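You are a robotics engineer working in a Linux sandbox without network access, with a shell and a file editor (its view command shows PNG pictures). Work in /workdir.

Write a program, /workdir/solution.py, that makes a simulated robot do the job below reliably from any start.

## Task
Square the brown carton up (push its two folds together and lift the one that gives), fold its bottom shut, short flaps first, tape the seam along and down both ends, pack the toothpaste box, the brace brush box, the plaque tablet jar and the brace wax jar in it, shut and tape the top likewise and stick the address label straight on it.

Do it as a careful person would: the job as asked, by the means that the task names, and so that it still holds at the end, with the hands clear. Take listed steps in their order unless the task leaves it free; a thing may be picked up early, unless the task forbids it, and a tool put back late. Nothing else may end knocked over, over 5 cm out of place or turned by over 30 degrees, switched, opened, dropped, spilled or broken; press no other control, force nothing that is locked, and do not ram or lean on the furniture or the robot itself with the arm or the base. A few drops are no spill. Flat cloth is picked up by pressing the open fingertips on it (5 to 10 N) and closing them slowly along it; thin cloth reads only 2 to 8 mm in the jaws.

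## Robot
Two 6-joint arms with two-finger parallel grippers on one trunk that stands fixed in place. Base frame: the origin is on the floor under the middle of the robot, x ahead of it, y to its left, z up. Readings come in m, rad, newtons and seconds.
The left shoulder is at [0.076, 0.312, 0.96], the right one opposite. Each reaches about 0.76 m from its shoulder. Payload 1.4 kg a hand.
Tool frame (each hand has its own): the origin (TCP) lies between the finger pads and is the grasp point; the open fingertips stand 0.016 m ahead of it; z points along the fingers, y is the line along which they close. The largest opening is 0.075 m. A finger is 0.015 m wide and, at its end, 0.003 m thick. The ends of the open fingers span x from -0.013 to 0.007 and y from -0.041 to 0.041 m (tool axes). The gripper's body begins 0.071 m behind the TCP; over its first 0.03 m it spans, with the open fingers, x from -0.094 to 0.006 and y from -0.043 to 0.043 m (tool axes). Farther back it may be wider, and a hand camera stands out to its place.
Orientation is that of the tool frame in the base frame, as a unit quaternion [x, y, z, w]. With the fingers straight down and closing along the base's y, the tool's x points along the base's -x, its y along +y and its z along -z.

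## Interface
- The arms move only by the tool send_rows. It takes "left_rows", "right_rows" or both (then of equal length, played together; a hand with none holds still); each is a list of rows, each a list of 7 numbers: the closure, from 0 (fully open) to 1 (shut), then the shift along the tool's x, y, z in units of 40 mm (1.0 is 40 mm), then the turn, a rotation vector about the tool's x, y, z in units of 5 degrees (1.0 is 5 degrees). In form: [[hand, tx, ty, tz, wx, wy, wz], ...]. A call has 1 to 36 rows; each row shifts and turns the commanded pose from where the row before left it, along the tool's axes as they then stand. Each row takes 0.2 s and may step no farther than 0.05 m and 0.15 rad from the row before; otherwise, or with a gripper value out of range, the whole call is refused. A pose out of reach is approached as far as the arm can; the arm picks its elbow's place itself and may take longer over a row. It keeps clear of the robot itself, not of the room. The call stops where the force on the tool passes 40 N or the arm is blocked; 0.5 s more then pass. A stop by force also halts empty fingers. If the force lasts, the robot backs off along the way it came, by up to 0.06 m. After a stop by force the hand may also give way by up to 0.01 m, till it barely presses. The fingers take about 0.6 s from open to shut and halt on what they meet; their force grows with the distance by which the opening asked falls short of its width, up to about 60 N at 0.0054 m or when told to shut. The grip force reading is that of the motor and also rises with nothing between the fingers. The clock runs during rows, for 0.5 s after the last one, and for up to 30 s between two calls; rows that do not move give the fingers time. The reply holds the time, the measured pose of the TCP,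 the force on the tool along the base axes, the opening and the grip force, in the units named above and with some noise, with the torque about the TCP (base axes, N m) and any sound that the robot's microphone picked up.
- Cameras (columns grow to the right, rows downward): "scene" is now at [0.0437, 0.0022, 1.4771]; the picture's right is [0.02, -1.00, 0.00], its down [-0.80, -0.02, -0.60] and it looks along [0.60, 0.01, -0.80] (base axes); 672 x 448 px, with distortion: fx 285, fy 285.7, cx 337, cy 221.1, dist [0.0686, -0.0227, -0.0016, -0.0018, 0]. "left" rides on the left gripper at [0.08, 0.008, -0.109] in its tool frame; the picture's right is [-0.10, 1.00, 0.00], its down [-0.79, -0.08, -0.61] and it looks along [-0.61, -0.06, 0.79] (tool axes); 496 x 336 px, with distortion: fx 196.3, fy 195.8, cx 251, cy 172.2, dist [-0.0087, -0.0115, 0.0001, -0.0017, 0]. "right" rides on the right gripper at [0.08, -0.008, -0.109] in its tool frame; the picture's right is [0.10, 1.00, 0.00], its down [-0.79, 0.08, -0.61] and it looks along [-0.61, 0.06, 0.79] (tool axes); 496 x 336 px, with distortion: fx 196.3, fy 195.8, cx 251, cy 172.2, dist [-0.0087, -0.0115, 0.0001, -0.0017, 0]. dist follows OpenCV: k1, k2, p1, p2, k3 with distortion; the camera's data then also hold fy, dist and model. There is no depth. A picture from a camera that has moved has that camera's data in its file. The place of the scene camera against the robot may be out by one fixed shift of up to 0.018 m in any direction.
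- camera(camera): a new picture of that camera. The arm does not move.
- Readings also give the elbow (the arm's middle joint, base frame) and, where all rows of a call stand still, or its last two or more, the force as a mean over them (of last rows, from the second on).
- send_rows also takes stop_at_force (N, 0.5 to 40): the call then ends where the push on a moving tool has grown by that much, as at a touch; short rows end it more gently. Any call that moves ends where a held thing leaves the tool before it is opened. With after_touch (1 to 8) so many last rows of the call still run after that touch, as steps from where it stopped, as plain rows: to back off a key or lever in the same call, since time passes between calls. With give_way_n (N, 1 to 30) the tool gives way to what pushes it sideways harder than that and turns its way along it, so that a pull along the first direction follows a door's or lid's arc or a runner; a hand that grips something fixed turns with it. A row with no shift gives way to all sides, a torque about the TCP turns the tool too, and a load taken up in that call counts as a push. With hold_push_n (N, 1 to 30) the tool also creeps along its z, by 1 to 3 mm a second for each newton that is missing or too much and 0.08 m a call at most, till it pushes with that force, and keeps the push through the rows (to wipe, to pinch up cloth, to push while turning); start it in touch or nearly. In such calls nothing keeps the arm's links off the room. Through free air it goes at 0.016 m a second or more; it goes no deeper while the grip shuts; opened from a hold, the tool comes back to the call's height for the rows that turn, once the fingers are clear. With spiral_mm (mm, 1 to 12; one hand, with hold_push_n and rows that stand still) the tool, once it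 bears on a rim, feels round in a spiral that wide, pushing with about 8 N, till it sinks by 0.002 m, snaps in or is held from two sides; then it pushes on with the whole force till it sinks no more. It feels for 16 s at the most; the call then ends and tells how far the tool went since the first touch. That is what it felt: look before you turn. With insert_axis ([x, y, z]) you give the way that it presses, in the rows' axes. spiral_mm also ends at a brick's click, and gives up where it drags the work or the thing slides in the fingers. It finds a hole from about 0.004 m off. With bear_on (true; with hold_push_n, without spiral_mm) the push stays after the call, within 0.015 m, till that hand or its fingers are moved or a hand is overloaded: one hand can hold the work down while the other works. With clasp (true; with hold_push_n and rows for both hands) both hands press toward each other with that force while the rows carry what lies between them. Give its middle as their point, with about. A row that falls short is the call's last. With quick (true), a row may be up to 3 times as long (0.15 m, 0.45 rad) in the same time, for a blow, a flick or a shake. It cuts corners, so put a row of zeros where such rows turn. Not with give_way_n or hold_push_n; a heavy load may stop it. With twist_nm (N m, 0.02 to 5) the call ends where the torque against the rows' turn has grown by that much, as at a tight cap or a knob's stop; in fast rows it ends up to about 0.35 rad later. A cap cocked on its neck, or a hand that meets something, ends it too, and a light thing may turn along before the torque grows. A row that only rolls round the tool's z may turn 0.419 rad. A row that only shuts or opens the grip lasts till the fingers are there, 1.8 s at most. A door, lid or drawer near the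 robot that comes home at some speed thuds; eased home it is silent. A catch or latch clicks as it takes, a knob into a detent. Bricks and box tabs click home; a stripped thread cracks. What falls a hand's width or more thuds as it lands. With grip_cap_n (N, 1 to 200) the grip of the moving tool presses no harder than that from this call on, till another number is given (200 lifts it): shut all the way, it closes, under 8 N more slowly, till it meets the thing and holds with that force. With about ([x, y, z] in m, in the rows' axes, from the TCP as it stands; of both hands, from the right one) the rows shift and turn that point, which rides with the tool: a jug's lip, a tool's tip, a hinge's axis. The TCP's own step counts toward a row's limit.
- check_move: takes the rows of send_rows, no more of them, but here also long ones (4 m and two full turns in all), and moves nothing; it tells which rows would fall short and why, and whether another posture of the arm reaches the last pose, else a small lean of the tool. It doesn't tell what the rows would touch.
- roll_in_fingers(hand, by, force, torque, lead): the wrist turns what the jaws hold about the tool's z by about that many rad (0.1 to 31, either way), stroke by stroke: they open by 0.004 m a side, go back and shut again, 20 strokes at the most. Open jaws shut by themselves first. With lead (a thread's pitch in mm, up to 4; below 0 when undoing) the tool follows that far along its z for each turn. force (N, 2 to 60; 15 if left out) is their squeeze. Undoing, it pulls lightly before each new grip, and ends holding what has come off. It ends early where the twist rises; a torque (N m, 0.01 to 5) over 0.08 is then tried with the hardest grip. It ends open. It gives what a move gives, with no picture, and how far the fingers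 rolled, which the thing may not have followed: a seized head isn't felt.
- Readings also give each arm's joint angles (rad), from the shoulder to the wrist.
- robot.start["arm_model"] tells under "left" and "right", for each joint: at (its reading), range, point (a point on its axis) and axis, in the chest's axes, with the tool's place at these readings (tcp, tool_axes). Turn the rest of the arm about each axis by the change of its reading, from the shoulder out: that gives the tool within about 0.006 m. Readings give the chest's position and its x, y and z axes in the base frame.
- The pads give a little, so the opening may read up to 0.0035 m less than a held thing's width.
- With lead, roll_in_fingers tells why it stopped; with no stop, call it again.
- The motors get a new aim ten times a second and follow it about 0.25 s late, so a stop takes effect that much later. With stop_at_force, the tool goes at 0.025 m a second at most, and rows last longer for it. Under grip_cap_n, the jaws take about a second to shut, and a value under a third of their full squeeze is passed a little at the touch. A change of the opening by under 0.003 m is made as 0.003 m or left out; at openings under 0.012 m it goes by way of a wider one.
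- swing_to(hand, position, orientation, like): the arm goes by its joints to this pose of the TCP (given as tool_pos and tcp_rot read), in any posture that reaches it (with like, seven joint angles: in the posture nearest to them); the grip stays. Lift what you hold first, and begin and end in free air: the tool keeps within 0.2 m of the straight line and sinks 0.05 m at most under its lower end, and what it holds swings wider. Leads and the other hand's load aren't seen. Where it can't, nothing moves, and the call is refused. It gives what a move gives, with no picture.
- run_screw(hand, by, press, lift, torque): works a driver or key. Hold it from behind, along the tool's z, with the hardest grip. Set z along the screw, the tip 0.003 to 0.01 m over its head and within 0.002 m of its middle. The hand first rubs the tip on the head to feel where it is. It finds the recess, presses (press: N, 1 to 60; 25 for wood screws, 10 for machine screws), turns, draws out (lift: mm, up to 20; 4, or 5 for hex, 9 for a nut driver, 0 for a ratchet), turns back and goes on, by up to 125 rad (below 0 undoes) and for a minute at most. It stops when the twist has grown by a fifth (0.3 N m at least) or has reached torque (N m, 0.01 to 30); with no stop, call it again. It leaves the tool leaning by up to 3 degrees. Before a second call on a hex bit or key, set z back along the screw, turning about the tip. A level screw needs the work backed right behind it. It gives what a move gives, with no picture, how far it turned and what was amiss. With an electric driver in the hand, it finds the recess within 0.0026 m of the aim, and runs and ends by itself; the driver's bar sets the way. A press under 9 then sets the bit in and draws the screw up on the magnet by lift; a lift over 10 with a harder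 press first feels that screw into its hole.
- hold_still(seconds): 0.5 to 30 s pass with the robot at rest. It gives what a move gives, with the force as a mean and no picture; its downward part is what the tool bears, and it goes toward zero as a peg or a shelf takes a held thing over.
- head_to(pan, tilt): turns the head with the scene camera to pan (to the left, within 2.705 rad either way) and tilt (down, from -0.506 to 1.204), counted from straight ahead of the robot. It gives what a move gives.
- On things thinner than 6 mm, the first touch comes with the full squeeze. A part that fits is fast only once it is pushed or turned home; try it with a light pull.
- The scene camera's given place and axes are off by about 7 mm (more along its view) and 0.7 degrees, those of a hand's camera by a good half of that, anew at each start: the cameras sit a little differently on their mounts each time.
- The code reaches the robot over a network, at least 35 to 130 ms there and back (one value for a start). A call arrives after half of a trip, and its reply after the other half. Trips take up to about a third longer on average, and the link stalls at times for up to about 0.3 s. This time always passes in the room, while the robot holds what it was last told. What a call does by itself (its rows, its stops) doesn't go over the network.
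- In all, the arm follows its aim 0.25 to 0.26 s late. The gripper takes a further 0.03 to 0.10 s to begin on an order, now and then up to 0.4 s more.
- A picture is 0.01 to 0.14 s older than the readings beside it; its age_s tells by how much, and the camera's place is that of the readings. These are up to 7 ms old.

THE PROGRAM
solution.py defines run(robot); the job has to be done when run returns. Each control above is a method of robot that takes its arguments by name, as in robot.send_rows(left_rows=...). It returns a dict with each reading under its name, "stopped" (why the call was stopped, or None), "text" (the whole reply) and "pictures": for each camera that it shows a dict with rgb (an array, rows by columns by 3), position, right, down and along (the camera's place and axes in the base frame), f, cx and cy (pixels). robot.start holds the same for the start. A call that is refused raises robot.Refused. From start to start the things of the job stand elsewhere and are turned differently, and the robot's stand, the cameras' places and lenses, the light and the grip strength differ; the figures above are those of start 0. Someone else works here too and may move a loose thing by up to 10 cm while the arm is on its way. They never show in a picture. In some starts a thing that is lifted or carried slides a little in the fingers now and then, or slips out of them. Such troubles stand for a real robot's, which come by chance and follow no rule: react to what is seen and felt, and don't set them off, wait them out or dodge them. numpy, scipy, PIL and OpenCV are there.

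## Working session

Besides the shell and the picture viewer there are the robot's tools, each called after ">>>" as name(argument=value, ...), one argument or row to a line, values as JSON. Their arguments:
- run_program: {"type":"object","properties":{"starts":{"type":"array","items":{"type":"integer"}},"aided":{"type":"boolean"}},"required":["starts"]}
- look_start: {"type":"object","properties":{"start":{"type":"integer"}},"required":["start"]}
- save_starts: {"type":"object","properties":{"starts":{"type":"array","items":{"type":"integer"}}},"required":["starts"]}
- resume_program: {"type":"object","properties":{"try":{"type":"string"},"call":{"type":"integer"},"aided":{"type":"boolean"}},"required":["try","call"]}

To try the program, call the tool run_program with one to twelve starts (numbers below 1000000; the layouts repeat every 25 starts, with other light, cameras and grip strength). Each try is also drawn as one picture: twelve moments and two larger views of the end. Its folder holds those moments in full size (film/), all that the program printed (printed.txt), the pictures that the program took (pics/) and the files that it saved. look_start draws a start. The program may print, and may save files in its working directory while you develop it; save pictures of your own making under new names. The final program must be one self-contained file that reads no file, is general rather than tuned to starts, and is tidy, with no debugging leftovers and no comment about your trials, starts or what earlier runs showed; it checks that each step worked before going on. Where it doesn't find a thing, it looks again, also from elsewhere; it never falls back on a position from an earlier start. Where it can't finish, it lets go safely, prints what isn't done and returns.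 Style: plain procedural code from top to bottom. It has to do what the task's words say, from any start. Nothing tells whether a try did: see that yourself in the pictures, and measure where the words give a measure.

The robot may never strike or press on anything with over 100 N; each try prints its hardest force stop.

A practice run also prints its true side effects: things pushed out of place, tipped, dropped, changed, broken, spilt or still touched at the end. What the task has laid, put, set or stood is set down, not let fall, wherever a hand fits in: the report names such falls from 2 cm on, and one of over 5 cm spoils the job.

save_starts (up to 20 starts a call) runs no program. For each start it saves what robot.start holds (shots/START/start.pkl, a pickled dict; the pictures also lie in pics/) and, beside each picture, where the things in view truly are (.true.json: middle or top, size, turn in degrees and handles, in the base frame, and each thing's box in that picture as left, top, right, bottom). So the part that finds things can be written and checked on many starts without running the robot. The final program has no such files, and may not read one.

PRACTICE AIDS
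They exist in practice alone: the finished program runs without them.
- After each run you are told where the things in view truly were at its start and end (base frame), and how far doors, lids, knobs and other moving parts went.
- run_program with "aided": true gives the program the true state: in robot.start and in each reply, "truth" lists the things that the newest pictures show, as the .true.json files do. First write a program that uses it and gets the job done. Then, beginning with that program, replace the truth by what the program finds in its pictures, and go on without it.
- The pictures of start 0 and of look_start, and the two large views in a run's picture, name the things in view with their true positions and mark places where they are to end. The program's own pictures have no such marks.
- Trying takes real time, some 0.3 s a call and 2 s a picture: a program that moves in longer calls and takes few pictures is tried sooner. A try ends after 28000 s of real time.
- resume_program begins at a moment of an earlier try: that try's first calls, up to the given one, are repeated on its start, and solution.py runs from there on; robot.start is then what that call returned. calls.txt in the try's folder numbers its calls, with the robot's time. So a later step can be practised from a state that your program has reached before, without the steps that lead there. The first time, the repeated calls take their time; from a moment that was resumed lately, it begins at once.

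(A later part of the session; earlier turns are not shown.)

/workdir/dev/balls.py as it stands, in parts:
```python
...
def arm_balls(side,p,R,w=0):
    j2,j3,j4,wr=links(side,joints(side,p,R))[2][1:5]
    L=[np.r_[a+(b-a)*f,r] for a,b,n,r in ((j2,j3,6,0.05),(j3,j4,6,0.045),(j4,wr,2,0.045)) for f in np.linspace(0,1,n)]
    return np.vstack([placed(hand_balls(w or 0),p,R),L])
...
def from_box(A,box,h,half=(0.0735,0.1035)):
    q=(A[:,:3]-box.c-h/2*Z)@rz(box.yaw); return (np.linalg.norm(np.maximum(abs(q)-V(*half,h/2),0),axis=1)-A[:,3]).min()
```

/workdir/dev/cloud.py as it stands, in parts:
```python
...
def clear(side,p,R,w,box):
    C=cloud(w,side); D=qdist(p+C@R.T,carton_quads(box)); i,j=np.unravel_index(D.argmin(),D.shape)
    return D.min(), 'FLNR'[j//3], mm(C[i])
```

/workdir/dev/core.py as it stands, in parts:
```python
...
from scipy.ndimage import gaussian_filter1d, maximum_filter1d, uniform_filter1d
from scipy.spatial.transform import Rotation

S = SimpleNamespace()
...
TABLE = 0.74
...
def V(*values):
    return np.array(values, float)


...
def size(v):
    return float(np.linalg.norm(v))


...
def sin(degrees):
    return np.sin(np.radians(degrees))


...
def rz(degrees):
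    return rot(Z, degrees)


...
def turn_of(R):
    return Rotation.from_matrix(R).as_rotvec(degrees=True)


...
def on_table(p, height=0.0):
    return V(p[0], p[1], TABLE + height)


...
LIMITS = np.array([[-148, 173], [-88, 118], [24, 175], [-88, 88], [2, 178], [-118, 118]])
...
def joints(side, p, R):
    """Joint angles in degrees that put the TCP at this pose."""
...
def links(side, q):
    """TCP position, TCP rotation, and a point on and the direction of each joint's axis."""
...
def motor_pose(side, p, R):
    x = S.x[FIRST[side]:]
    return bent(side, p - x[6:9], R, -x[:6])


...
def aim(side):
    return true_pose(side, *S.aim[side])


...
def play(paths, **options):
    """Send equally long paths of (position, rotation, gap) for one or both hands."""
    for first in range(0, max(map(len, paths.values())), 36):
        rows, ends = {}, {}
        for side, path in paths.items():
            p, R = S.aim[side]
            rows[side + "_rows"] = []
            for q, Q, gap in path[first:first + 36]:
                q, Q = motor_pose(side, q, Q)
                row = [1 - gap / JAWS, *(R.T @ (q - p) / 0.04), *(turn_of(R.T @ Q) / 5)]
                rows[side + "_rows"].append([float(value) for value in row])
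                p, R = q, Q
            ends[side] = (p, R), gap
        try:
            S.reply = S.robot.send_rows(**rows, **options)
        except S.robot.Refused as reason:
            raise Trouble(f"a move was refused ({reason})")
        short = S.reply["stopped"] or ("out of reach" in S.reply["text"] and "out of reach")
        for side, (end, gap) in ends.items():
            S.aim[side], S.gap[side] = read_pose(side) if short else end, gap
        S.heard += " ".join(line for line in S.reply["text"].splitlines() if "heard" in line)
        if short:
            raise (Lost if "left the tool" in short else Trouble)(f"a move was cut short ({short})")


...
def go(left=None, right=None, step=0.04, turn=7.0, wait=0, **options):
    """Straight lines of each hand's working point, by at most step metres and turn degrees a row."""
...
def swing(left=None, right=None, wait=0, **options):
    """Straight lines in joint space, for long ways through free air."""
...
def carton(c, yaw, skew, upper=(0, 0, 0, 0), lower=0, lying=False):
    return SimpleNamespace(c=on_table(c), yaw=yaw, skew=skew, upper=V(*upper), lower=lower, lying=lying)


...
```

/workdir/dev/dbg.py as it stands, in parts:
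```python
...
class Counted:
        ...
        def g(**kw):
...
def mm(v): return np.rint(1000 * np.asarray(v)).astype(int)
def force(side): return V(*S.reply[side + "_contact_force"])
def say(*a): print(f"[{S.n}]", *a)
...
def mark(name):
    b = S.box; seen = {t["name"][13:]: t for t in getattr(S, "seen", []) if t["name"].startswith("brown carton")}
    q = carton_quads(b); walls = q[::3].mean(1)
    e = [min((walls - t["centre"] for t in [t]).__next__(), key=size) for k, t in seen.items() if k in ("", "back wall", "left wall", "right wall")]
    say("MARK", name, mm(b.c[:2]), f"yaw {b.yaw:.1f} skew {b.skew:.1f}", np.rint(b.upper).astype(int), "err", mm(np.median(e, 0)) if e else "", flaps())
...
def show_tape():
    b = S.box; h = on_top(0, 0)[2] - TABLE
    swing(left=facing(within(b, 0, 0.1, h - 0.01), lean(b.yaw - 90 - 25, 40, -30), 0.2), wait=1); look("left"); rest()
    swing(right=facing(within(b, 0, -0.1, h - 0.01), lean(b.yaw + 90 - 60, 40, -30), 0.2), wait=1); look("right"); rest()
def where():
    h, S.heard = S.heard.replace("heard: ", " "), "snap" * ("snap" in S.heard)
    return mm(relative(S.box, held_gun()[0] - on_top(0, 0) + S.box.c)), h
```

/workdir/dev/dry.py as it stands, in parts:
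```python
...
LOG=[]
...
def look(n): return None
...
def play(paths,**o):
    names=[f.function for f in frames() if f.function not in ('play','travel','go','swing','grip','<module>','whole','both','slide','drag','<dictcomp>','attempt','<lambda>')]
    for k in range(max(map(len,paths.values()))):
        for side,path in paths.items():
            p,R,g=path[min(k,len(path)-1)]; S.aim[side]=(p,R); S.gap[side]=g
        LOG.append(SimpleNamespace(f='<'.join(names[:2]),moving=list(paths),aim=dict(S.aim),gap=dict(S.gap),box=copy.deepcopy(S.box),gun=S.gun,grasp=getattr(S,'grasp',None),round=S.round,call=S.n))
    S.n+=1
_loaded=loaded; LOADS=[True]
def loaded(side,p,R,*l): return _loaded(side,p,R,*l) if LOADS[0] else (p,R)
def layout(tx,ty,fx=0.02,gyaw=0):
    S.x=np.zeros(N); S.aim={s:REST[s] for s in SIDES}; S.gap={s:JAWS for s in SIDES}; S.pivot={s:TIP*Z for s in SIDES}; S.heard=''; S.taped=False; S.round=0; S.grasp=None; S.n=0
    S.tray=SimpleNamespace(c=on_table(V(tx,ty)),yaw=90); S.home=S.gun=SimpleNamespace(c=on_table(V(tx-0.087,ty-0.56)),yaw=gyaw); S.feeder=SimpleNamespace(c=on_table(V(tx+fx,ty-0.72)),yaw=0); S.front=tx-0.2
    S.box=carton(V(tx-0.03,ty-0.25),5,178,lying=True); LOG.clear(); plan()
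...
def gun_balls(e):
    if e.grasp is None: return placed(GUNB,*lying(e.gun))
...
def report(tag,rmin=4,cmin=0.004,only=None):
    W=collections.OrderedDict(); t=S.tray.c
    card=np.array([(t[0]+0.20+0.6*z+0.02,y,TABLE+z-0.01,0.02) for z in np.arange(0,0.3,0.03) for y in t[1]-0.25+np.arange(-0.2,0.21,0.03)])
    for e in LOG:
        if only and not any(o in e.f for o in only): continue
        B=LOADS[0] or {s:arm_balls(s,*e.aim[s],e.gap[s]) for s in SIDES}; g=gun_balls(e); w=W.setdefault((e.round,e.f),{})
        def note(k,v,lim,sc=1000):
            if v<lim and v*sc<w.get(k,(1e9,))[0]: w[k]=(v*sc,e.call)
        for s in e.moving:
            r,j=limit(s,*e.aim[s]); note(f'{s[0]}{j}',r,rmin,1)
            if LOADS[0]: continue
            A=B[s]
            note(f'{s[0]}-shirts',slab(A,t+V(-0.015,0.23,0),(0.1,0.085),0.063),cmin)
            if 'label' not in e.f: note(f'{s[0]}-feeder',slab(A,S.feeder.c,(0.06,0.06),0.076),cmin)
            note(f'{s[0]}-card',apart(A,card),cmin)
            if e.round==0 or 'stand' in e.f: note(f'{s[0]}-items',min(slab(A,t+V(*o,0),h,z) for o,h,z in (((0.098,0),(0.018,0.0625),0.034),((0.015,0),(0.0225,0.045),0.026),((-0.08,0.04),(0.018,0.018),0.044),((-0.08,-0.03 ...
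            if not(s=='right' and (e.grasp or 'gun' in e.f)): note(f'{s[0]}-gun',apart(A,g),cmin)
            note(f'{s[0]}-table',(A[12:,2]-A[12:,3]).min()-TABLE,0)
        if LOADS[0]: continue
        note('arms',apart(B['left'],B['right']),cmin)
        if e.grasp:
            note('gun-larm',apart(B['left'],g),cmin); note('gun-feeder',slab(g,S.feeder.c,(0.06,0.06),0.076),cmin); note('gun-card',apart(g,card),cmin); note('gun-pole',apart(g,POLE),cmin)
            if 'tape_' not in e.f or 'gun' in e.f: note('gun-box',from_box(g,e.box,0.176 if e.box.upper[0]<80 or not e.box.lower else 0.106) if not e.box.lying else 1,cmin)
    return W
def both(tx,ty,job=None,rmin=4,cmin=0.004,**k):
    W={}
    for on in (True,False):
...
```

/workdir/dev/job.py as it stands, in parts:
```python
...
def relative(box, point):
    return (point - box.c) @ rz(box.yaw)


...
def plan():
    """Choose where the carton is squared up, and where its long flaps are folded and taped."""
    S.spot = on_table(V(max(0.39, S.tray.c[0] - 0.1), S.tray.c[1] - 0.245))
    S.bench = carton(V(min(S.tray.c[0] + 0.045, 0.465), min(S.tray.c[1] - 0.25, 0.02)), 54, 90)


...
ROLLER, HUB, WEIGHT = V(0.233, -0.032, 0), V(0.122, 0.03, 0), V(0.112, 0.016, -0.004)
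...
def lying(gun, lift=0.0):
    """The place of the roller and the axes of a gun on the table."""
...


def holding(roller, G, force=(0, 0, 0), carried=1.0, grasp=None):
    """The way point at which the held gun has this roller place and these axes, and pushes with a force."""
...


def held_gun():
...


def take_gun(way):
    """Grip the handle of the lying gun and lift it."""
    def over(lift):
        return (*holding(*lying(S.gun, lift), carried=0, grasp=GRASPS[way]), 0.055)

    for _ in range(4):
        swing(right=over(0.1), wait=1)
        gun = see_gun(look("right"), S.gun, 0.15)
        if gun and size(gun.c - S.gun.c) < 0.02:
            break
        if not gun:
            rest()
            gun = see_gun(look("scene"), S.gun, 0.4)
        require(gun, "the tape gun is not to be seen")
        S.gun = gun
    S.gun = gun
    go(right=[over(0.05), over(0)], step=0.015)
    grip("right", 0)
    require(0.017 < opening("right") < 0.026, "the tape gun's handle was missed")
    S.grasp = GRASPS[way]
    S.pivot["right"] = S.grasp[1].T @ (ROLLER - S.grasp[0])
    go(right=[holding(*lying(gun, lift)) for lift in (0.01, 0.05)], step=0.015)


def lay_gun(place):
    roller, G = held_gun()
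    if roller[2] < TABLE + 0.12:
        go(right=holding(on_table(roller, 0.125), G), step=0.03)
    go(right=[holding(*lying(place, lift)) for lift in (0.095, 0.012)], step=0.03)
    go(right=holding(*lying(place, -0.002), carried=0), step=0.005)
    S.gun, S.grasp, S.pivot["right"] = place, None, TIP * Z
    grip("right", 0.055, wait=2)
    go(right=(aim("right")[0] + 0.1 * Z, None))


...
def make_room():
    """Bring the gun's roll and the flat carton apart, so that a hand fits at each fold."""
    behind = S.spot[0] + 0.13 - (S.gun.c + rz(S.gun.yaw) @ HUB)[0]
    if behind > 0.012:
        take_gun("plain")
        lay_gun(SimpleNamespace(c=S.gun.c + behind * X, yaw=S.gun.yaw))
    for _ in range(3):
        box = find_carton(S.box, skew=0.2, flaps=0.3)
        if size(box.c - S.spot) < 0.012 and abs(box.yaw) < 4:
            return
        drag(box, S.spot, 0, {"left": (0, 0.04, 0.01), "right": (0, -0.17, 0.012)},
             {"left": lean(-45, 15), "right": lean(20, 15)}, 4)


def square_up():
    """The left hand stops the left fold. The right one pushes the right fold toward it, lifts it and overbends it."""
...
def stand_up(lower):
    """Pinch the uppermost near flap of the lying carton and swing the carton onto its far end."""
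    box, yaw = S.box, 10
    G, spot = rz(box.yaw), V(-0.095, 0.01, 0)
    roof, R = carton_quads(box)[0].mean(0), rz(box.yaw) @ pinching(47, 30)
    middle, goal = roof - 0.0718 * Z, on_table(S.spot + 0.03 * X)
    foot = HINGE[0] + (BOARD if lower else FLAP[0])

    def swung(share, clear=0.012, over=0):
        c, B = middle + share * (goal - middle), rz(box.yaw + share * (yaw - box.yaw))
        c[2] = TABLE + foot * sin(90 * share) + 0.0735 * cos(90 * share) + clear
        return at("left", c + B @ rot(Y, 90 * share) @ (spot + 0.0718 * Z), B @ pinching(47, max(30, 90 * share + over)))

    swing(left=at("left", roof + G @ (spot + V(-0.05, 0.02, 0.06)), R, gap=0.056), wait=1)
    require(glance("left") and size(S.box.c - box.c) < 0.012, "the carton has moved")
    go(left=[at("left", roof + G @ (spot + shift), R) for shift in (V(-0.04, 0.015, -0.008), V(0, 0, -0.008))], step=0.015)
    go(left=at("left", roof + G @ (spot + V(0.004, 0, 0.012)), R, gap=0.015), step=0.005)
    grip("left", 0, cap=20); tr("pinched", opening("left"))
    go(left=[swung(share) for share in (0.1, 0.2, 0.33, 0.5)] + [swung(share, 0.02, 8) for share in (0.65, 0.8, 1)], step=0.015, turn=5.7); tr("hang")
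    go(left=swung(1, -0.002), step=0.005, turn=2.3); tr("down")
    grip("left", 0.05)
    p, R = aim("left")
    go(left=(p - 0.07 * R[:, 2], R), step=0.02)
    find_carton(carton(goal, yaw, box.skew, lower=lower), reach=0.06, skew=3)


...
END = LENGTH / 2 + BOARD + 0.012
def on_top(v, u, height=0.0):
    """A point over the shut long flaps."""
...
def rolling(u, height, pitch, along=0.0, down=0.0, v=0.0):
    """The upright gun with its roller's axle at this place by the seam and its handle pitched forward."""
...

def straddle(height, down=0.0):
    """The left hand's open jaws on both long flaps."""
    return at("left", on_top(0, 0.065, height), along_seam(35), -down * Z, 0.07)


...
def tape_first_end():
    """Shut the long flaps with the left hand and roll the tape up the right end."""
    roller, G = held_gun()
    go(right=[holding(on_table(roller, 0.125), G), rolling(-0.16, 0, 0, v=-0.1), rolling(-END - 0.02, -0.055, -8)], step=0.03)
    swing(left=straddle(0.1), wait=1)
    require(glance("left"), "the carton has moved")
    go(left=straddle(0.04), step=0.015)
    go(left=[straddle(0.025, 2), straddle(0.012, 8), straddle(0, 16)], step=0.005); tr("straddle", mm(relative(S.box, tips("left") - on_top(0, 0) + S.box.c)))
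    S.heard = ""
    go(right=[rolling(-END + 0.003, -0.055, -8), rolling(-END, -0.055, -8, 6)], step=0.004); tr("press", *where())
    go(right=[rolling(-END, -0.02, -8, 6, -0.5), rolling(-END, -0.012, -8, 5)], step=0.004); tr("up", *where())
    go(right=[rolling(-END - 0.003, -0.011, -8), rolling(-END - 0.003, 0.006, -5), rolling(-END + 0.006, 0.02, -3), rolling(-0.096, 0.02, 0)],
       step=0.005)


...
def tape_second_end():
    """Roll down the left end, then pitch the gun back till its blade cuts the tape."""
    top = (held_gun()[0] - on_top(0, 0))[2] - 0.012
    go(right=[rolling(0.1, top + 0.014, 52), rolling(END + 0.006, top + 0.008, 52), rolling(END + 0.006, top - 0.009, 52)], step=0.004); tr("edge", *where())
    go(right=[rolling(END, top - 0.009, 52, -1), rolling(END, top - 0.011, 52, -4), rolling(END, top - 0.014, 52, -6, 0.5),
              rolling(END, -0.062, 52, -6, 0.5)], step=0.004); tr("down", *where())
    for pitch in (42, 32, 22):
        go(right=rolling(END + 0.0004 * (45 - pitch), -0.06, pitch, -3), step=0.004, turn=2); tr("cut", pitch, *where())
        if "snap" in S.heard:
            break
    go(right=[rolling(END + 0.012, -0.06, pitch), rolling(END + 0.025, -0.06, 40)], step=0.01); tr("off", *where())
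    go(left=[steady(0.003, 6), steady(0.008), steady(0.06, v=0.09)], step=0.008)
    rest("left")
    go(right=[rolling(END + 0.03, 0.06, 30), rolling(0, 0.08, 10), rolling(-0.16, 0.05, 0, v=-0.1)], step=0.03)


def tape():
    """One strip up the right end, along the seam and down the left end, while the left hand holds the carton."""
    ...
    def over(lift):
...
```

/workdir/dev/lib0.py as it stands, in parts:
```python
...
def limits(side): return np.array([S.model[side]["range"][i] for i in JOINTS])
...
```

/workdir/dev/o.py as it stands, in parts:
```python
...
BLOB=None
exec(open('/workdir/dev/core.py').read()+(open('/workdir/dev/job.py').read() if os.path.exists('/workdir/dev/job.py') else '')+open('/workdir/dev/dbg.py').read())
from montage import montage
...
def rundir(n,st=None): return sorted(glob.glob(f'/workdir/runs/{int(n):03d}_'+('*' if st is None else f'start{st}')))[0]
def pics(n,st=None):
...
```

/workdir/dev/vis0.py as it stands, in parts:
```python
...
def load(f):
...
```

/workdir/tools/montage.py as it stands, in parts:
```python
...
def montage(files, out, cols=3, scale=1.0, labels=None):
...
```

```bash
cd /workdir && python3 - <<'E'
s=open('dev/job.py').read()
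s=s.replace('''    go(right=[holding(on_table(roller, 0.125), G), rolling(-0.16, 0, 0, v=-0.1), rolling(-END - 0.02, -0.055, -8)], step=0.03)
''','''    go(right=holding(on_table(roller, 0.125), G), step=0.03)
    swing(right=aside())
    go(right=[rolling(-0.16, -0.01, 0, v=-0.04), rolling(-END - 0.02, -0.055, -8)], step=0.03)
''')
s=s.replace("rolling(0, 0.08, 10), rolling(-0.16, 0.05, 0, v=-0.1)], step=0.03)","rolling(0, 0.08, 10), aside()], step=0.03)")
s=s.replace('''def straddle(''','''def aside():
    """The upright gun beside the carton, where it can be turned over."""
    return rolling(-0.16, TABLE + 0.19 - on_top(0, 0)[2], 0, v=-0.11)


def straddle(''')
s=s.replace('''    go(right=[holding(*lying(place, lift)) for lift in (0.095, 0.012)], step=0.03)
''','''    swing(right=holding(*lying(place, 0.095)))
    go(right=holding(*lying(place, 0.012)), step=0.03)
''')
s=s.replace("middle, goal = roof - 0.0718 * Z, on_table(S.spot + 0.03 * X)","middle, goal = roof - 0.0718 * Z, S.stand")
s=s.replace('''    S.bench = carton''','''    S.stand = on_table(V(max(0.42, S.tray.c[0] - 0.11), min(S.spot[1], 0.03)))
    S.bench = carton''')
s=s.replace("Choose where the carton is squared up, and where","Choose where the carton is squared up, where it is stood and packed, and where")
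open('dev/job.py','w').write(s)
E
cat > tmp/d1.py <<'E'
exec(open('/workdir/dev/dry.py').read())
for tx,ty in ((0.46,0.25),(0.41,0.19),(0.41,0.24),(0.51,0.19),(0.56,0.24),(0.56,0.34),(0.46,0.34)):
    both(tx,ty)
E
time python3 tmp/d1.py; python3 - <<'E'
exec(open('/workdir/dev/o.py').read())
import json
for n in range(20):
    T={}
    for c in ('scene','left','right'):
        d=json.load(open(f'/workdir/shots/{n}/pics/000_{c}.true.json'))
        for t in (d if isinstance(d,list) else d.get('things',d)): T.setdefault(t['name'],t)
    k=[k for k in ('toothpaste box','brace brush box','plaque tablet jar','brace wax jar') if k in T][0]
    o={'toothpaste box':(0.098,0),'brace brush box':(0.015,0),'plaque tablet jar':(-0.08,0.04),'brace wax jar':(-0.08,-0.038)}[k]
    print(n,np.round(V(*T[k]['centre'][:2])-o,2),end='; ')
E
```

```text
## 0.46 0.25: 0square_up: r-gun=-11 ; 0fold_long_flaps: arms=2 ; 1fold_long_flaps: arms=-3 ; 1break_crease: arms=3
## 0.41 0.19: 0rest: rJ4=1 lJ3=-10 ; 0fold_short_flaps: rJ4=-5 ; 0fold_long_flaps: lJ3=-10 rJ6=3 arms=2 ; 1rest: rJ6=3 ; 1fold_long_flaps: rJ6=1 arms=-3 ; 1break_crease: rJ6=3 arms=3 ; 0square_up: r-gun=-11
## 0.41 0.24: 0fold_short_flaps: rJ4=4 ; 0square_up: r-gun=-11 ; 0fold_long_flaps: arms=2 ; 1fold_long_flaps: arms=-3 ; 1break_crease: arms=3
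## 0.51 0.19: 0rest: rJ4=1 lJ3=-10 rJ6=3 ; 0fold_short_flaps: rJ4=-5 ; 0fold_long_flaps: lJ3=-10 rJ6=2 arms=2 ; 1rest: rJ6=2 ; 1fold_long_flaps: rJ6=1 arms=-3 ; 1break_crease: rJ6=3 arms=3 ; 0square_up: r-gun=-11
## 0.56 0.24: 0make_room: lJ3=-3 ; 0rest: lJ4=3 rJ4=-2 ; 0fold_short_flaps: rJ4=-4 ; 0square_up: r-gun=-11 ; 0fold_long_flaps: arms=2 ; 1fold_long_flaps: arms=-3 ; 1break_crease: arms=3
## 0.56 0.34: 0rest: lJ4=0 rJ4=-1 ; 0square_up: lJ4=0 r-gun=-11 ; 0stand_up: lJ3=-2 ; 0fold_short_flaps: rJ4=-1 ; 1stand_up: lJ3=1 ; 0fold_long_flaps: arms=2 ; 0lay_gun: gun-box=-14 ; 0tape_second_end: gun-larm=3 ; 1fold_long_flaps: arms=-3 ; 1break_crease: arms=3 ; 1lay_gun: gun-box=-14
## 0.46 0.34: 0stand_up: lJ3=-12 ; 1stand_up: lJ3=1 ; 0square_up: r-gun=-11 ; 0fold_long_flaps: arms=2 ; 0tape_second_end: gun-larm=3 ; 1fold_long_flaps: arms=-3 ; 1break_crease: arms=3
0 [0.51 0.24]; 1 [0.46 0.25]; 2 [0.46 0.24]; 3 [0.51 0.24]; 4 [0.56 0.34]; 5 [0.52 0.25]; 6 [0.46 0.29]; 7 [0.56 0.34]; 8 [0.51 0.29]; 9 [0.41 0.24]; 10 [0.51 0.29]; 11 [0.46 0.24]; 12 [0.46 0.24]; 13 [0.51 0.24]; 14 [0.56 0.24]; 15 [0.51 0.24]; 16 [0.41 0.24]; 17 [0.46 0.19]; 18 [0.57 0.25]; 19 [0.41 0.24]; 
real	1m32.279s
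user	1m31.689s
sys	0m0.035s
```

```bash
cd /workdir && python3 - <<'E'
s=open('dev/core.py').read()
s=s.replace("from scipy.spatial","from scipy.optimize import least_squares\nfrom scipy.spatial")
s=s.replace('''def loaded(side''','''def reachable(side, p, R):
    """This pose, or else the one that keeps the working point's place and leans as little as the joints' limits need."""
    def misfit(q):
        a, A = links(side, q)[:2]
        return np.r_[2000 * (a - p + (A - R) @ S.pivot[side]), turn_of(R.T @ A)]

    q, (low, high) = joints(side, p, R), (LIMITS + [2, -2]).T
    if (low <= q).all() and (q <= high).all():
        return p, R
    return links(side, least_squares(misfit, np.clip(q, low + 1, high - 1), bounds=(low, high), max_nfev=30).x)[:2]


def loaded(side''')
s=s.replace("q, Q = motor_pose(side, q, Q)","q, Q = reachable(side, *motor_pose(side, q, Q))")
open('dev/core.py','w').write(s)
s=open('dev/dry.py').read()
s=s.replace("S.aim[side]=(p,R); S.gap[side]=g","q,Q=reachable(side,p,R); a,A=S.aim[side]; S.aim[side]=(q,Q); S.gap[side]=g; dev[side]=(size(q-p+(Q-R)@S.pivot[side]),size(turn_of(R.T@Q)),size(q-a),size(turn_of(A.T@Q)))")
s=s.replace("        for side,path in paths.items():\n            p,R,g","        dev={}\n        for side,path in paths.items():\n            p,R,g").replace("moving=list(paths),","moving=list(paths),dev=dev,")
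s=s.replace("note(f'{s[0]}{j}',r,rmin,1)","d=e.dev[s]; note(f'{s[0]}{j}',r,0,1); note(f'{s[0]}{j}mm',-d[0],-0.002); note(f'{s[0]}{j}lean',-d[1],-2,1); note(f'{s[0]}STEP',-d[2],-0.049); note(f'{s[0]}TURN',-d[3],-8.5,1)")
open('dev/dry.py','w').write(s)
E
cat > tmp/d2.py <<'E'
exec(open('/workdir/dev/dry.py').read())
LOADS[0]=False
layout(0.46,0.25); make_room(); LOG.clear(); square_up()
best=[]
for e in LOG:
    A=arm_balls('right',*e.aim['right'],e.gap['right']); g=gun_balls(e); d=np.linalg.norm(A[:,None,:3]-g[None,:,:3],axis=2)-A[:,None,3]-g[None,:,3]; i,j=np.unravel_index(d.argmin(),d.shape)
    best.append((d.min(),e.call,i,mm(A[i]),j,mm(g[j])))
print(S.gun.c,*sorted(best,key=lambda b:b[0])[:2],sep='\n')
layout(0.56,0.34); S.box=carton(S.bench.c,54,88,(50,90,50,90),0); tape()
print(mm(S.gun.c),S.gun.yaw)
print([(e.call,int(mm(from_box(gun_balls(e),e.box,0.176)))) for e in LOG if 'lay_gun' in e.f])
E
python3 tmp/d2.py
```

```text
[ 0.398 -0.31   0.74 ]
(np.float64(-0.01062464928728903), 22, np.int64(8), array([ 371, -289,  781,   20]), np.int64(1), array([ 367, -310,  769,   15]))
(np.float64(-0.01062464928728903), 23, np.int64(8), array([ 371, -289,  781,   20]), np.int64(1), array([ 367, -310,  769,   15]))
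[ 400 -355  740] 57.81116392264126
[(4, 71), (4, 71), (5, 65), (5, 62), (5, 63), (5, 60), (5, 60), (5, 66), (5, 76), (5, 84), (5, 72), (6, 72), (6, 72), (6, 72), (7, 72), (7, 72), (7, 72), (8, 72), (8, 72), (8, 72), (9, 72), (9, 72), (9, 72), (40, 34), (40, 29), (40, 31), (40, 36), (40, 39), (40, 40), (40, 40), (40, 38), (40, 34), (40, 30), (40, 26), (40, 21), (40, 17), (40, 13), (40, 9), (40, 5), (40, 1), (40, -3), (40, -10), (40, -14), (40, 2), (40, 16), (40, 34), (40, 53), (40, 72), (41, 72), (41, 72), (41, 72), (42, 72), (42, 72), (42, 72), (43, 72), (43, 72), (43, 72), (44, 72), (44, 72), (44, 72)]
```

```bash
cd /workdir && python3 - <<'E'
s=open('dev/job.py').read()
s=s.replace('''def lay_gun(place):
    roller, G = held_gun()
    if roller[2] < TABLE + 0.12:
        go(right=holding(on_table(roller, 0.125), G), step=0.03)
    swing(right=holding(*lying(place, 0.095)))
    go(right=holding(*lying(place, 0.012)), step=0.03)
''','''def aloft(place):
    """The gun flat above a place, higher than the label feeder and a little away from the carton."""
    roller, G = lying(place, 0.1)
    return holding(roller - 0.04 * Y, G)


def lay_gun(place):
    swing(right=aloft(place))
    go(right=[holding(*lying(place, lift)) for lift in (0.08, 0.012)], step=0.03)
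''')
s=s.replace('''    go(right=[holding(*lying(gun, lift)) for lift in (0.01, 0.05)], step=0.015)
''','''    go(right=holding(*lying(gun, 0.015)), step=0.01)
    go(right=[holding(*lying(gun, 0.08)), aloft(gun)], step=0.025)
''')
s=s.replace('''    roller, G = held_gun()
    go(right=holding(on_table(roller, 0.125), G), step=0.03)
    swing(right=aside())
''','''    swing(right=aside())
''')
s=s.replace('''    behind = S.spot[0] + 0.13 - (S.gun.c + rz(S.gun.yaw) @ HUB)[0]
    if behind > 0.012:
        take_gun("plain")
        lay_gun(SimpleNamespace(c=S.gun.c + behind * X, yaw=S.gun.yaw))
''','''    behind = S.spot[0] + 0.13 - (S.gun.c + rz(S.gun.yaw) @ HUB)[0]
    beside = S.gun.c[1] + 0.066 * abs(sin(S.gun.yaw)) - (S.spot[1] - 0.335)
    if behind > 0.012 or beside > 0.008:
        take_gun("plain")
        lay_gun(SimpleNamespace(c=on_table(V(S.gun.c[0] + max(behind, 0), min(S.gun.c[1], S.spot[1] - 0.335))), yaw=0))
''').replace("Bring the gun's roll and the flat carton apart","Bring the gun and the flat carton apart")
open('dev/job.py','w').write(s)
s=open('dev/dry.py').read()
s=s.replace("if 'tape_' not in e.f or 'gun' in e.f: note('gun-box',from_box(g,e.box,0.176 if e.box.upper[0]<80 or not e.box.lower else 0.106)","if 'tape_' not in e.f or 'gun' in e.f or g[-5,2]>TABLE+0.1 and size((g[-5,:3]-e.box.c)[:2])>0.17: note('gun-box',from_box(g,e.box,(0.106 if e.box.lower else 0.176)+0.04*('first' in e.f))")
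open('dev/dry.py','w').write(s)
E
cat > tmp/d1.py <<'E'
exec(open('/workdir/dev/dry.py').read())
for tx,ty in eval(sys.argv[1]):
    both(tx,ty)
E
python3 tmp/d1.py "((0.46,0.25),(0.41,0.19),(0.41,0.29),(0.51,0.19))" & python3 tmp/d1.py "((0.56,0.24),(0.56,0.34),(0.46,0.34),(0.46,0.19))"; wait
```

```text
## 0.46 0.25: 0fold_long_flaps: arms=2 ; 1fold_long_flaps: arms=-3 ; 1break_crease: arms=3
## 0.41 0.19: 0fold_short_flaps: rJ4lean=-3 ; 0fold_long_flaps: lJ3lean=-2 arms=2 ; 1fold_long_flaps: arms=-3 ; 1break_crease: arms=3
## 0.41 0.29: 0stand_up: lJ3lean=-6 ; 1stand_up: lJ3lean=-3 ; 0fold_long_flaps: arms=2 ; 1fold_long_flaps: arms=-3 ; 1break_crease: arms=3
## 0.51 0.19: 0fold_short_flaps: rJ4lean=-3 ; 0fold_long_flaps: lJ3lean=-4 arms=2 ; 1fold_long_flaps: arms=-3 ; 1break_crease: arms=3
## 0.56 0.24: 0fold_long_flaps: arms=2 ; 1fold_long_flaps: arms=-3 ; 1break_crease: arms=3
## 0.56 0.34: 0stand_up: lJ3lean=-5 ; 0fold_long_flaps: arms=2 ; 0tape_second_end: gun-larm=3 ; 1fold_long_flaps: arms=-3 ; 1break_crease: arms=3
## 0.46 0.34: 0stand_up: lJ3lean=-14 ; 0fold_long_flaps: arms=2 ; 0tape_second_end: gun-larm=3 ; 1fold_long_flaps: arms=-3 ; 1break_crease: arms=3
## 0.46 0.19: 0fold_short_flaps: rJ4lean=-3 ; 0fold_long_flaps: lJ3lean=-4 arms=2 ; 1fold_long_flaps: arms=-3 ; 1break_crease: arms=3
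```

```bash
cd /workdir
cat > dev/e1.py <<'E'
def main():
    S.round = 1; plan()
    tape(); mark("taped"); show_tape()
E
python3 tools/mk2.py dev/e1.py 81 476
```

```text
resume runs/081_start1 476
```

>>> resume_program(
  try="runs/081_start1",
  call=476,
  aided=true,
)

```text
start 1: the program ran to its end; ended at 1012 s after 56 calls; force stops 0; side effects: none; picture: runs/082_start1/film.png
truly, at the start (base frame, m): brown carton middle [0.454, 0.01, 0.742], turned -90.0 degrees; toothpaste box middle [0.559, 0.249, 0.759], turned -91.0 degrees; brown carton inside top [0.409, 0.01, 0.813], turned -90.0 degrees; brace brush box middle [0.476, 0.251, 0.755], turned -91.0 degrees; plaque tablet jar middle [0.382, 0.292, 0.764], turned -91.0 degrees; brace wax jar middle [0.381, 0.214, 0.76], turned -91.0 degrees; address label middle [0.452, -0.475, 0.815], turned -99.0 degrees; folded teal t-shirt middle [0.444, 0.482, 0.792], turned -90.0 degrees; folded teal t-shirt middle [0.445, 0.483, 0.771], turned -89.0 degrees; label feeder middle [0.483, -0.479, 0.777], turned -99.0 degrees; folded teal t-shirt middle [0.449, 0.476, 0.75], turned -91.0 degrees; red tape gun middle [0.463, -0.299, 0.769], turned 2.0 degrees; brown carton back bottom flap middle [0.368, -0.13, 0.751], turned to 0.0 degrees (shut 90.0, open 0.0); white goods tray middle [0.461, 0.251, 0.745], turned -91.0 degrees; brown carton back wall middle [0.454, -0.13, 0.751], turned to 178.0 degrees (shut 90.0, open 0.0)
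truly, at the end (base frame, m): brown carton middle [0.506, 0.055, 0.792], turned -36.0 degrees; brown carton inside top [0.463, -0.003, 0.748], turned -36.0 degrees; address label middle [0.452, -0.475, 0.815], turned -99.0 degrees; folded teal t-shirt middle [0.444, 0.482, 0.792], turned -90.0 degrees; red tape gun middle [0.345, -0.347, 0.769], turned 61.0 degrees; folded teal t-shirt middle [0.445, 0.483, 0.771], turned -89.0 degrees; folded teal t-shirt middle [0.449, 0.476, 0.75], turned -91.0 degrees; label feeder middle [0.483, -0.479, 0.777], turned -99.0 degrees; white goods tray middle [0.461, 0.251, 0.745], turned -91.0 degrees
truly, parts that move: brown carton back bottom flap turns from 90 (shut) to 0 (open) degrees: 0 at the start, 0 to 0 on the way, 0 at the end; brown carton back wall turns from 90 (shut) to 0 (open) degrees: 178 at the start, 92.8 to 178 on the way, 92.8 at the end; brown carton left top flap turns from 90 (shut) to 0 (open) degrees: 0.6 at the start, 0.6 to 163.8 on the way, 91.5 at the end; brown carton back top flap turns from 90 (shut) to 0 (open) degrees: 0.7 at the start, -0.1 to 90.3 on the way, 90.3 at the end; brown carton right top flap turns from 90 (shut) to 0 (open) degrees: 0 at the start, 0 to 165.4 on the way, 90.5 at the end; brown carton front top flap turns from 90 (shut) to 0 (open) degrees: -3.8 at the start, -3.8 to 90.4 on the way, 90.4 at the end; brown carton left wall turns from 90 (shut) to 0 (open) degrees: 87.2 at the start, 87.2 to 87.2 on the way, 87.2 at the end; brown carton right wall turns from 90 (shut) to 0 (open) degrees: 87.2 at the start, 87.2 to 87.2 on the way, 87.2 at the end
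[486]   sight left 29/0.61/69 [ 0 -2 -1] [-0.1  0.2  0.1] [0 1]
[489] straddle [-5 68 -4] [ 0  0 16] [ 0  0 -3] BTF=89 FTF=90 LTF=92 LW=87 RTF=90 |[506  55 792] -36 90
[491] press [   0 -113  -53]  rip [ 0  0 16] [ 4 -4 -2] BTF=89 FTF=90 LTF=92 LW=87 RTF=90 |[506  55 792] -36 90
[493] up [   0 -114  -16]  rip, rip [-1 -1 16] [ 4 -3 -5] BTF=89 FTF=90 LTF=92 LW=87 RTF=90 |[506  55 792] -36 90
[496] land [ -2 -93   8]  rip [-1  0 16] [0 1 2] BTF=90 FTF=90 LTF=92 LW=87 RTF=90 |[506  55 792] -36 90
[498] mid [ -4 -14   8]  rip, rip, rip [-1  1 15] [2 0 3] BTF=90 FTF=90 LTF=92 LW=87 RTF=90 |[506  55 792] -36 90
[503] late [-7 80 10]  rip, rip, rip, rip rip [-1 -1  0] [0 0 1] BTF=90 FTF=90 LTF=92 LW=87 RTF=90 |[506  55 792] -36 90
[506] hold [49 20 -4] [ 0  0 14] [1 0 2] BTF=90 FTF=90 LTF=92 LW=87 RTF=90 |[506  55 792] -36 90
[508] end [-7 98  9]  rip [ 0  0 14] [ 0 -2  1] BTF=90 FTF=90 LTF=92 LW=87 RTF=90 |[506  55 792] -36 90
[510] edge [ -1 123  -7]  [ 0  0 15] [ 1  0 -4] BTF=90 FTF=90 LTF=92 LW=87 RTF=90 |[506  55 792] -36 90
[512] down [ -8 111 -58]  rip, rip, rip, snap, rip [ 2  1 14] [-4  3 -4] BTF=90 FTF=90 LTF=92 LW=87 RTF=90 |[506  55 792] -36 90
[514] cut 42 [ -8 112 -59] snap [-1  1 15] [-2  2 -6] BTF=90 FTF=90 LTF=92 LW=87 RTF=90 |[506  55 792] -36 90
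[516] off [ -4 142 -60] snap [-1  1 14] [ 0  1 -5] BTF=90 FTF=90 LTF=92 LW=87 RTF=90 |[506  55 792] -36 90
[519] !!  heard: snap
[526]   scene ['2/34', '-0/30', '-3/29', '-19/11', '-2/30'] 0.57
[526] MARK taped [464   1] yaw 54.1 skew 86.0 [93 90 86 90] err [-4  7  0]  |[506  55 792] -36 90
```

```bash
cd /workdir && python3 -c "
exec(open('dev/o.py').read())
D=pics(82); L=[d for d in D if d['name']!='scene'][-2:]; sc=[d for d in D if d['name']=='scene'][-1]['P']['rgb']
montage([np.ascontiguousarray(np.rot90(d['P']['rgb'],2)) for d in L]+[cv2.resize(sc[110:278,210:458],None,fx=2,fy=2,interpolation=cv2.INTER_CUBIC)],'/workdir/tmp/m.png',3,1)
"
```

```text
(no output)
```

View /workdir/tmp/m.png

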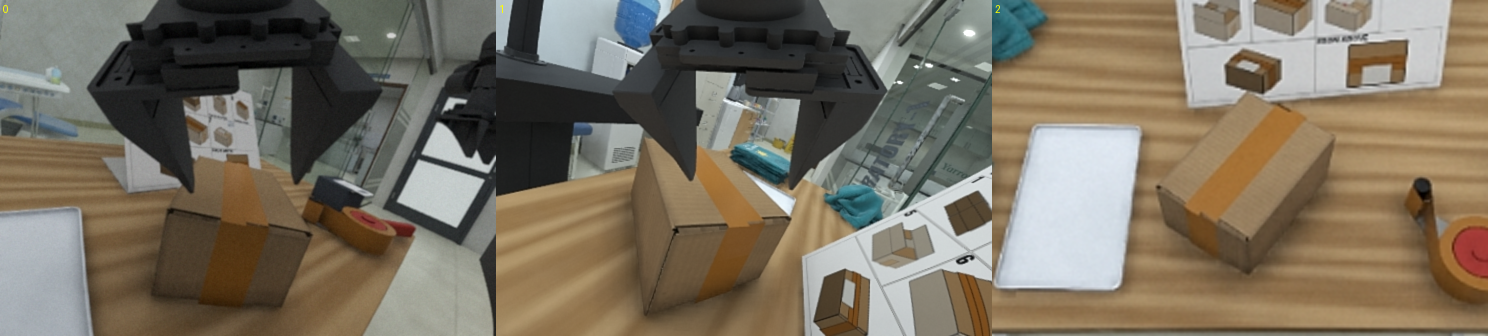

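```bash
cd /workdir && python3 - <<'E'
exec(open('dev/o.py').read())
for run,rng in ((82,range(507,520)),(73,range(222,240))):
  snap=pickle.load(open(rundir(run)+'/snap.pkl','rb'))
  for n in rng:
    if n not in snap: continue
    for k,v in pickle.loads(snap[n]).items(): setattr(S,k,v)
    if not S.grasp: continue
    r,G=held_gun(); A=rz(S.box.yaw).T@G
    print(run,n,mm(relative(S.box,r-on_top(0,0)+S.box.c)),'pitch',round(np.degrees(np.arctan2(-A[1,0],-A[2,0])),1),'roll',np.round(np.degrees(np.arcsin(A[0,:2])),1),[l for l in S.reply['text'].split('\n') if 'heard' in l], np.rint(rz(S.box.yaw).T@force('right')))
sc=[d for d in pics(82) if d['name']=='scene'][-1]['P']['rgb']
D=pics(79); h=[d for d in D if d['n']==378][0]['P']['rgb']
montage([cv2.resize(sc[30:170,290:450],None,fx=4,fy=4,interpolation=cv2.INTER_CUBIC)],'/workdir/tmp/m.png',1,1)
E
```

```text
82 507 [-7 98  9] pitch 51.5 roll [-0.2  0. ] ['heard: rip'] [-2. -2.  1.]
82 508 [-7 98  9] pitch 51.5 roll [-0.2  0. ] ['heard: rip'] [-2. -2.  1.]
82 509 [ -1 123  -7] pitch 51.6 roll [ 0.6 -0.1] [] [ 0. -1. -4.]
82 510 [ -1 123  -7] pitch 51.6 roll [ 0.6 -0.1] [] [ 0. -1. -4.]
82 511 [ -8 111 -58] pitch 52.6 roll [-0.6  0.4] ['heard: rip, rip, rip, snap, rip'] [ 0.  5. -4.]
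82 512 [ -8 111 -58] pitch 52.6 roll [-0.6  0.4] ['heard: rip, rip, rip, snap, rip'] [ 0.  5. -4.]
82 513 [ -8 112 -59] pitch 42.9 roll [-0.7  0.4] [] [ 0.  2. -6.]
82 514 [ -8 112 -59] pitch 42.9 roll [-0.7  0.4] [] [ 0.  2. -6.]
82 515 [ -4 142 -60] pitch 39.7 roll [0.  0.4] [] [ 1.  0. -5.]
82 516 [ -4 142 -60] pitch 39.7 roll [0.  0.4] [] [ 1.  0. -5.]
82 517 [ -4 142 -60] pitch 39.7 roll [0.  0.4] [] [-0.  0. -5.]
82 518 [ -4 142 -60] pitch 39.7 roll [0.  0.4] [] [ 0. -0. -5.]
82 519 [-112 -160   83] pitch -0.3 roll [0.  0.1] ['heard: snap'] [-0.  2. -5.]
73 222 [ -6 111 -41] pitch 52.7 roll [-0.4 -0.6] [] [ 1.  5. -3.]
73 223 [ -6 111 -41] pitch 52.7 roll [-0.4 -0.6] [] [ 1.  5. -3.]
73 224 [ -5 111 -49] pitch 52.7 roll [-0.4 -0.8] ['heard: rip'] [ 0.  6. -3.]
73 225 [ -5 111 -49] pitch 52.7 roll [-0.4 -0.8] ['heard: rip'] [ 0.  6. -3.]
73 226 [ -6 111 -56] pitch 52.7 roll [-0.4 -0.8] [] [ 0.  5. -3.]
73 227 [ -6 111 -56] pitch 52.7 roll [-0.4 -0.8] [] [ 0.  5. -3.]
73 228 [ -5 111 -58] pitch 43.2 roll [-0.5 -0.5] [] [-0.  3. -4.]
73 229 [ -5 111 -58] pitch 43.2 roll [-0.5 -0.5] [] [-0.  3. -4.]
73 230 [ -3 114 -56] pitch 33.4 roll [ 0. -1.] ['heard: snap'] [ 0.  2. -3.]
73 231 [ -3 114 -56] pitch 33.4 roll [ 0. -1.] ['heard: snap'] [ 0.  2. -3.]
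73 232 [ -5 142 -60] pitch 39.8 roll [0.2 0.4] [] [-1.  1. -4.]
73 233 [ -5 142 -60] pitch 39.8 roll [0.2 0.4] [] [-1.  1. -4.]
73 234 [ -5 142 -60] pitch 39.8 roll [0.2 0.4] [] [-0.  0. -5.]
73 235 [ -5 142 -59] pitch 39.9 roll [0.1 0.3] [] [-0.  0. -4.]
73 236 [-103 -159   51] pitch 0.1 roll [ 0.2 -0.4] [] [-2.  2. -5.]
73 237 [-196 -143 -131] pitch -92.6 roll [82.2 -7.8] [] [ 1.  1. -3.]
```

View /workdir/tmp/m.png

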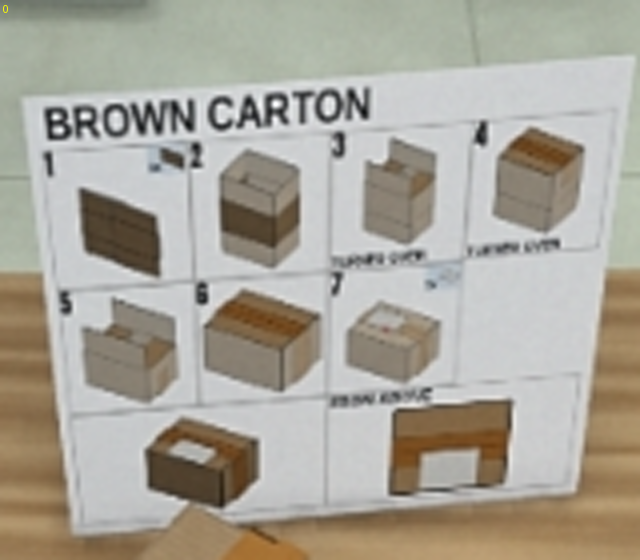

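```bash
cd /workdir && cat > dev/e1.py <<'E'
def main():
    S.round = 1; S.heard = ""
    top = -0.003
    go(right=[rolling(END, top - 0.009, 52, -1), rolling(END, top - 0.011, 52, -4), rolling(END, top - 0.014, 52, -6, 0.5)], step=0.004); say(*where())
    for z in np.arange(-0.023, -0.066, -0.0078):
        go(right=rolling(END, z, 52, -6, 0.5), step=0.004); say(*where()); S.heard = ""
    look("right")
    go(right=[rolling(END + 0.012, -0.06, 52), rolling(END + 0.035, -0.06, 52)], step=0.01); say(*where())
    look("scene"); look("right")
E
python3 tools/mk2.py dev/e1.py 82 510
```

```text
resume runs/082_start1 510
```

>>> resume_program(
  try="runs/082_start1",
  call=510,
  aided=true,
)

```text
start 1: the program ran to its end; ended at 968 s after 11 calls; force stops 0; side effects: pk carton front top is still touched; pk gun is still touched; picture: runs/083_start1/film.png
truly, at the start (base frame, m): brown carton middle [0.454, 0.01, 0.742], turned -90.0 degrees; toothpaste box middle [0.559, 0.249, 0.759], turned -91.0 degrees; brown carton inside top [0.409, 0.01, 0.813], turned -90.0 degrees; brace brush box middle [0.476, 0.251, 0.755], turned -91.0 degrees; plaque tablet jar middle [0.382, 0.292, 0.764], turned -91.0 degrees; brace wax jar middle [0.381, 0.214, 0.76], turned -91.0 degrees; address label middle [0.452, -0.475, 0.815], turned -99.0 degrees; folded teal t-shirt middle [0.444, 0.482, 0.792], turned -90.0 degrees; folded teal t-shirt middle [0.445, 0.483, 0.771], turned -89.0 degrees; label feeder middle [0.483, -0.479, 0.777], turned -99.0 degrees; folded teal t-shirt middle [0.449, 0.476, 0.75], turned -91.0 degrees; red tape gun middle [0.463, -0.299, 0.769], turned 2.0 degrees; brown carton back bottom flap middle [0.368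, -0.13, 0.751], turned to 0.0 degrees (shut 90.0, open 0.0); white goods tray middle [0.461, 0.251, 0.745], turned -91.0 degrees; brown carton back wall middle [0.454, -0.13, 0.751], turned to 178.0 degrees (shut 90.0, open 0.0)
truly, at the end (base frame, m): brown carton middle [0.506, 0.055, 0.792], turned -36.0 degrees; address label middle [0.452, -0.475, 0.815], turned -99.0 degrees; brown carton front top flap middle [0.485, 0.026, 0.843], turned to 90.4 degrees (shut 90.0, open 0.0); red tape gun middle [0.279, 0.136, 0.911], turned -35.0 degrees; brown carton left top flap middle [0.414, 0.035, 0.838], turned to 91.5 degrees (shut 90.0, open 0.0); brown carton back top flap middle [0.447, -0.036, 0.843], turned to 90.3 degrees (shut 90.0, open 0.0); brown carton left wall middle [0.384, 0.055, 0.792], turned to 87.2 degrees (shut 90.0, open 0.0); brown carton back wall middle [0.426, -0.065, 0.792], turned to 92.8 degrees (shut 90.0, open 0.0); white goods tray middle [0.461, 0.251, 0.745], turned -91.0 degrees; leaflet middle [0.76, -0.106, 0.873], turned -84.0 degrees; folded teal t-shirt middle [0.444, 0.482, 0.792], turned -90.0 degrees; folded teal t-shirt middle [0.445, 0.483, 0.771], turned -89.0 degrees; folded teal t-shirt middle [0.449, 0.476, 0.75], turned -91.0 degrees
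truly, parts that move: brown carton back bottom flap turns from 90 (shut) to 0 (open) degrees: 0 at the start, 0 to 90 on the way, 90 at the end; brown carton back wall turns from 90 (shut) to 0 (open) degrees: 178 at the start, 92.8 to 178 on the way, 92.8 at the end; brown carton back top flap turns from 90 (shut) to 0 (open) degrees: 53.2 at the start, 53.2 to 90.3 on the way, 90.3 at the end; brown carton right top flap turns from 90 (shut) to 0 (open) degrees: 90.5 at the start, 90.5 to 90.5 on the way, 90.5 at the end; brown carton right wall turns from 90 (shut) to 0 (open) degrees: 87.2 at the start, 87.2 to 87.2 on the way, 87.2 at the end; brown carton right bottom flap turns from 90 (shut) to 0 (open) degrees: 89.7 at the start, 89.7 to 89.7 on the way, 89.7 at the end; brown carton front top flap turns from 90 (shut) to 0 (open) degrees: 48.5 at the start, 48.5 to 90.4 on the way, 90.4 at the end; brown carton left top flap turns from 90 (shut) to 0 (open) degrees: 91.5 at the start, 91.5 to 91.5 on the way, 91.5 at the end
[511] [ -8 110 -13]  rip
[512] [ -8 111 -18] 
[513] [ -8 110 -27]  rip
[514] [ -8 111 -35] 
[515] [ -8 111 -44]  rip
[516] [ -8 111 -51] 
[517] !!  heard: snap, rip
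[517] [ -8 111 -59]  snap, rip
[519] [ -2 153 -57]
```

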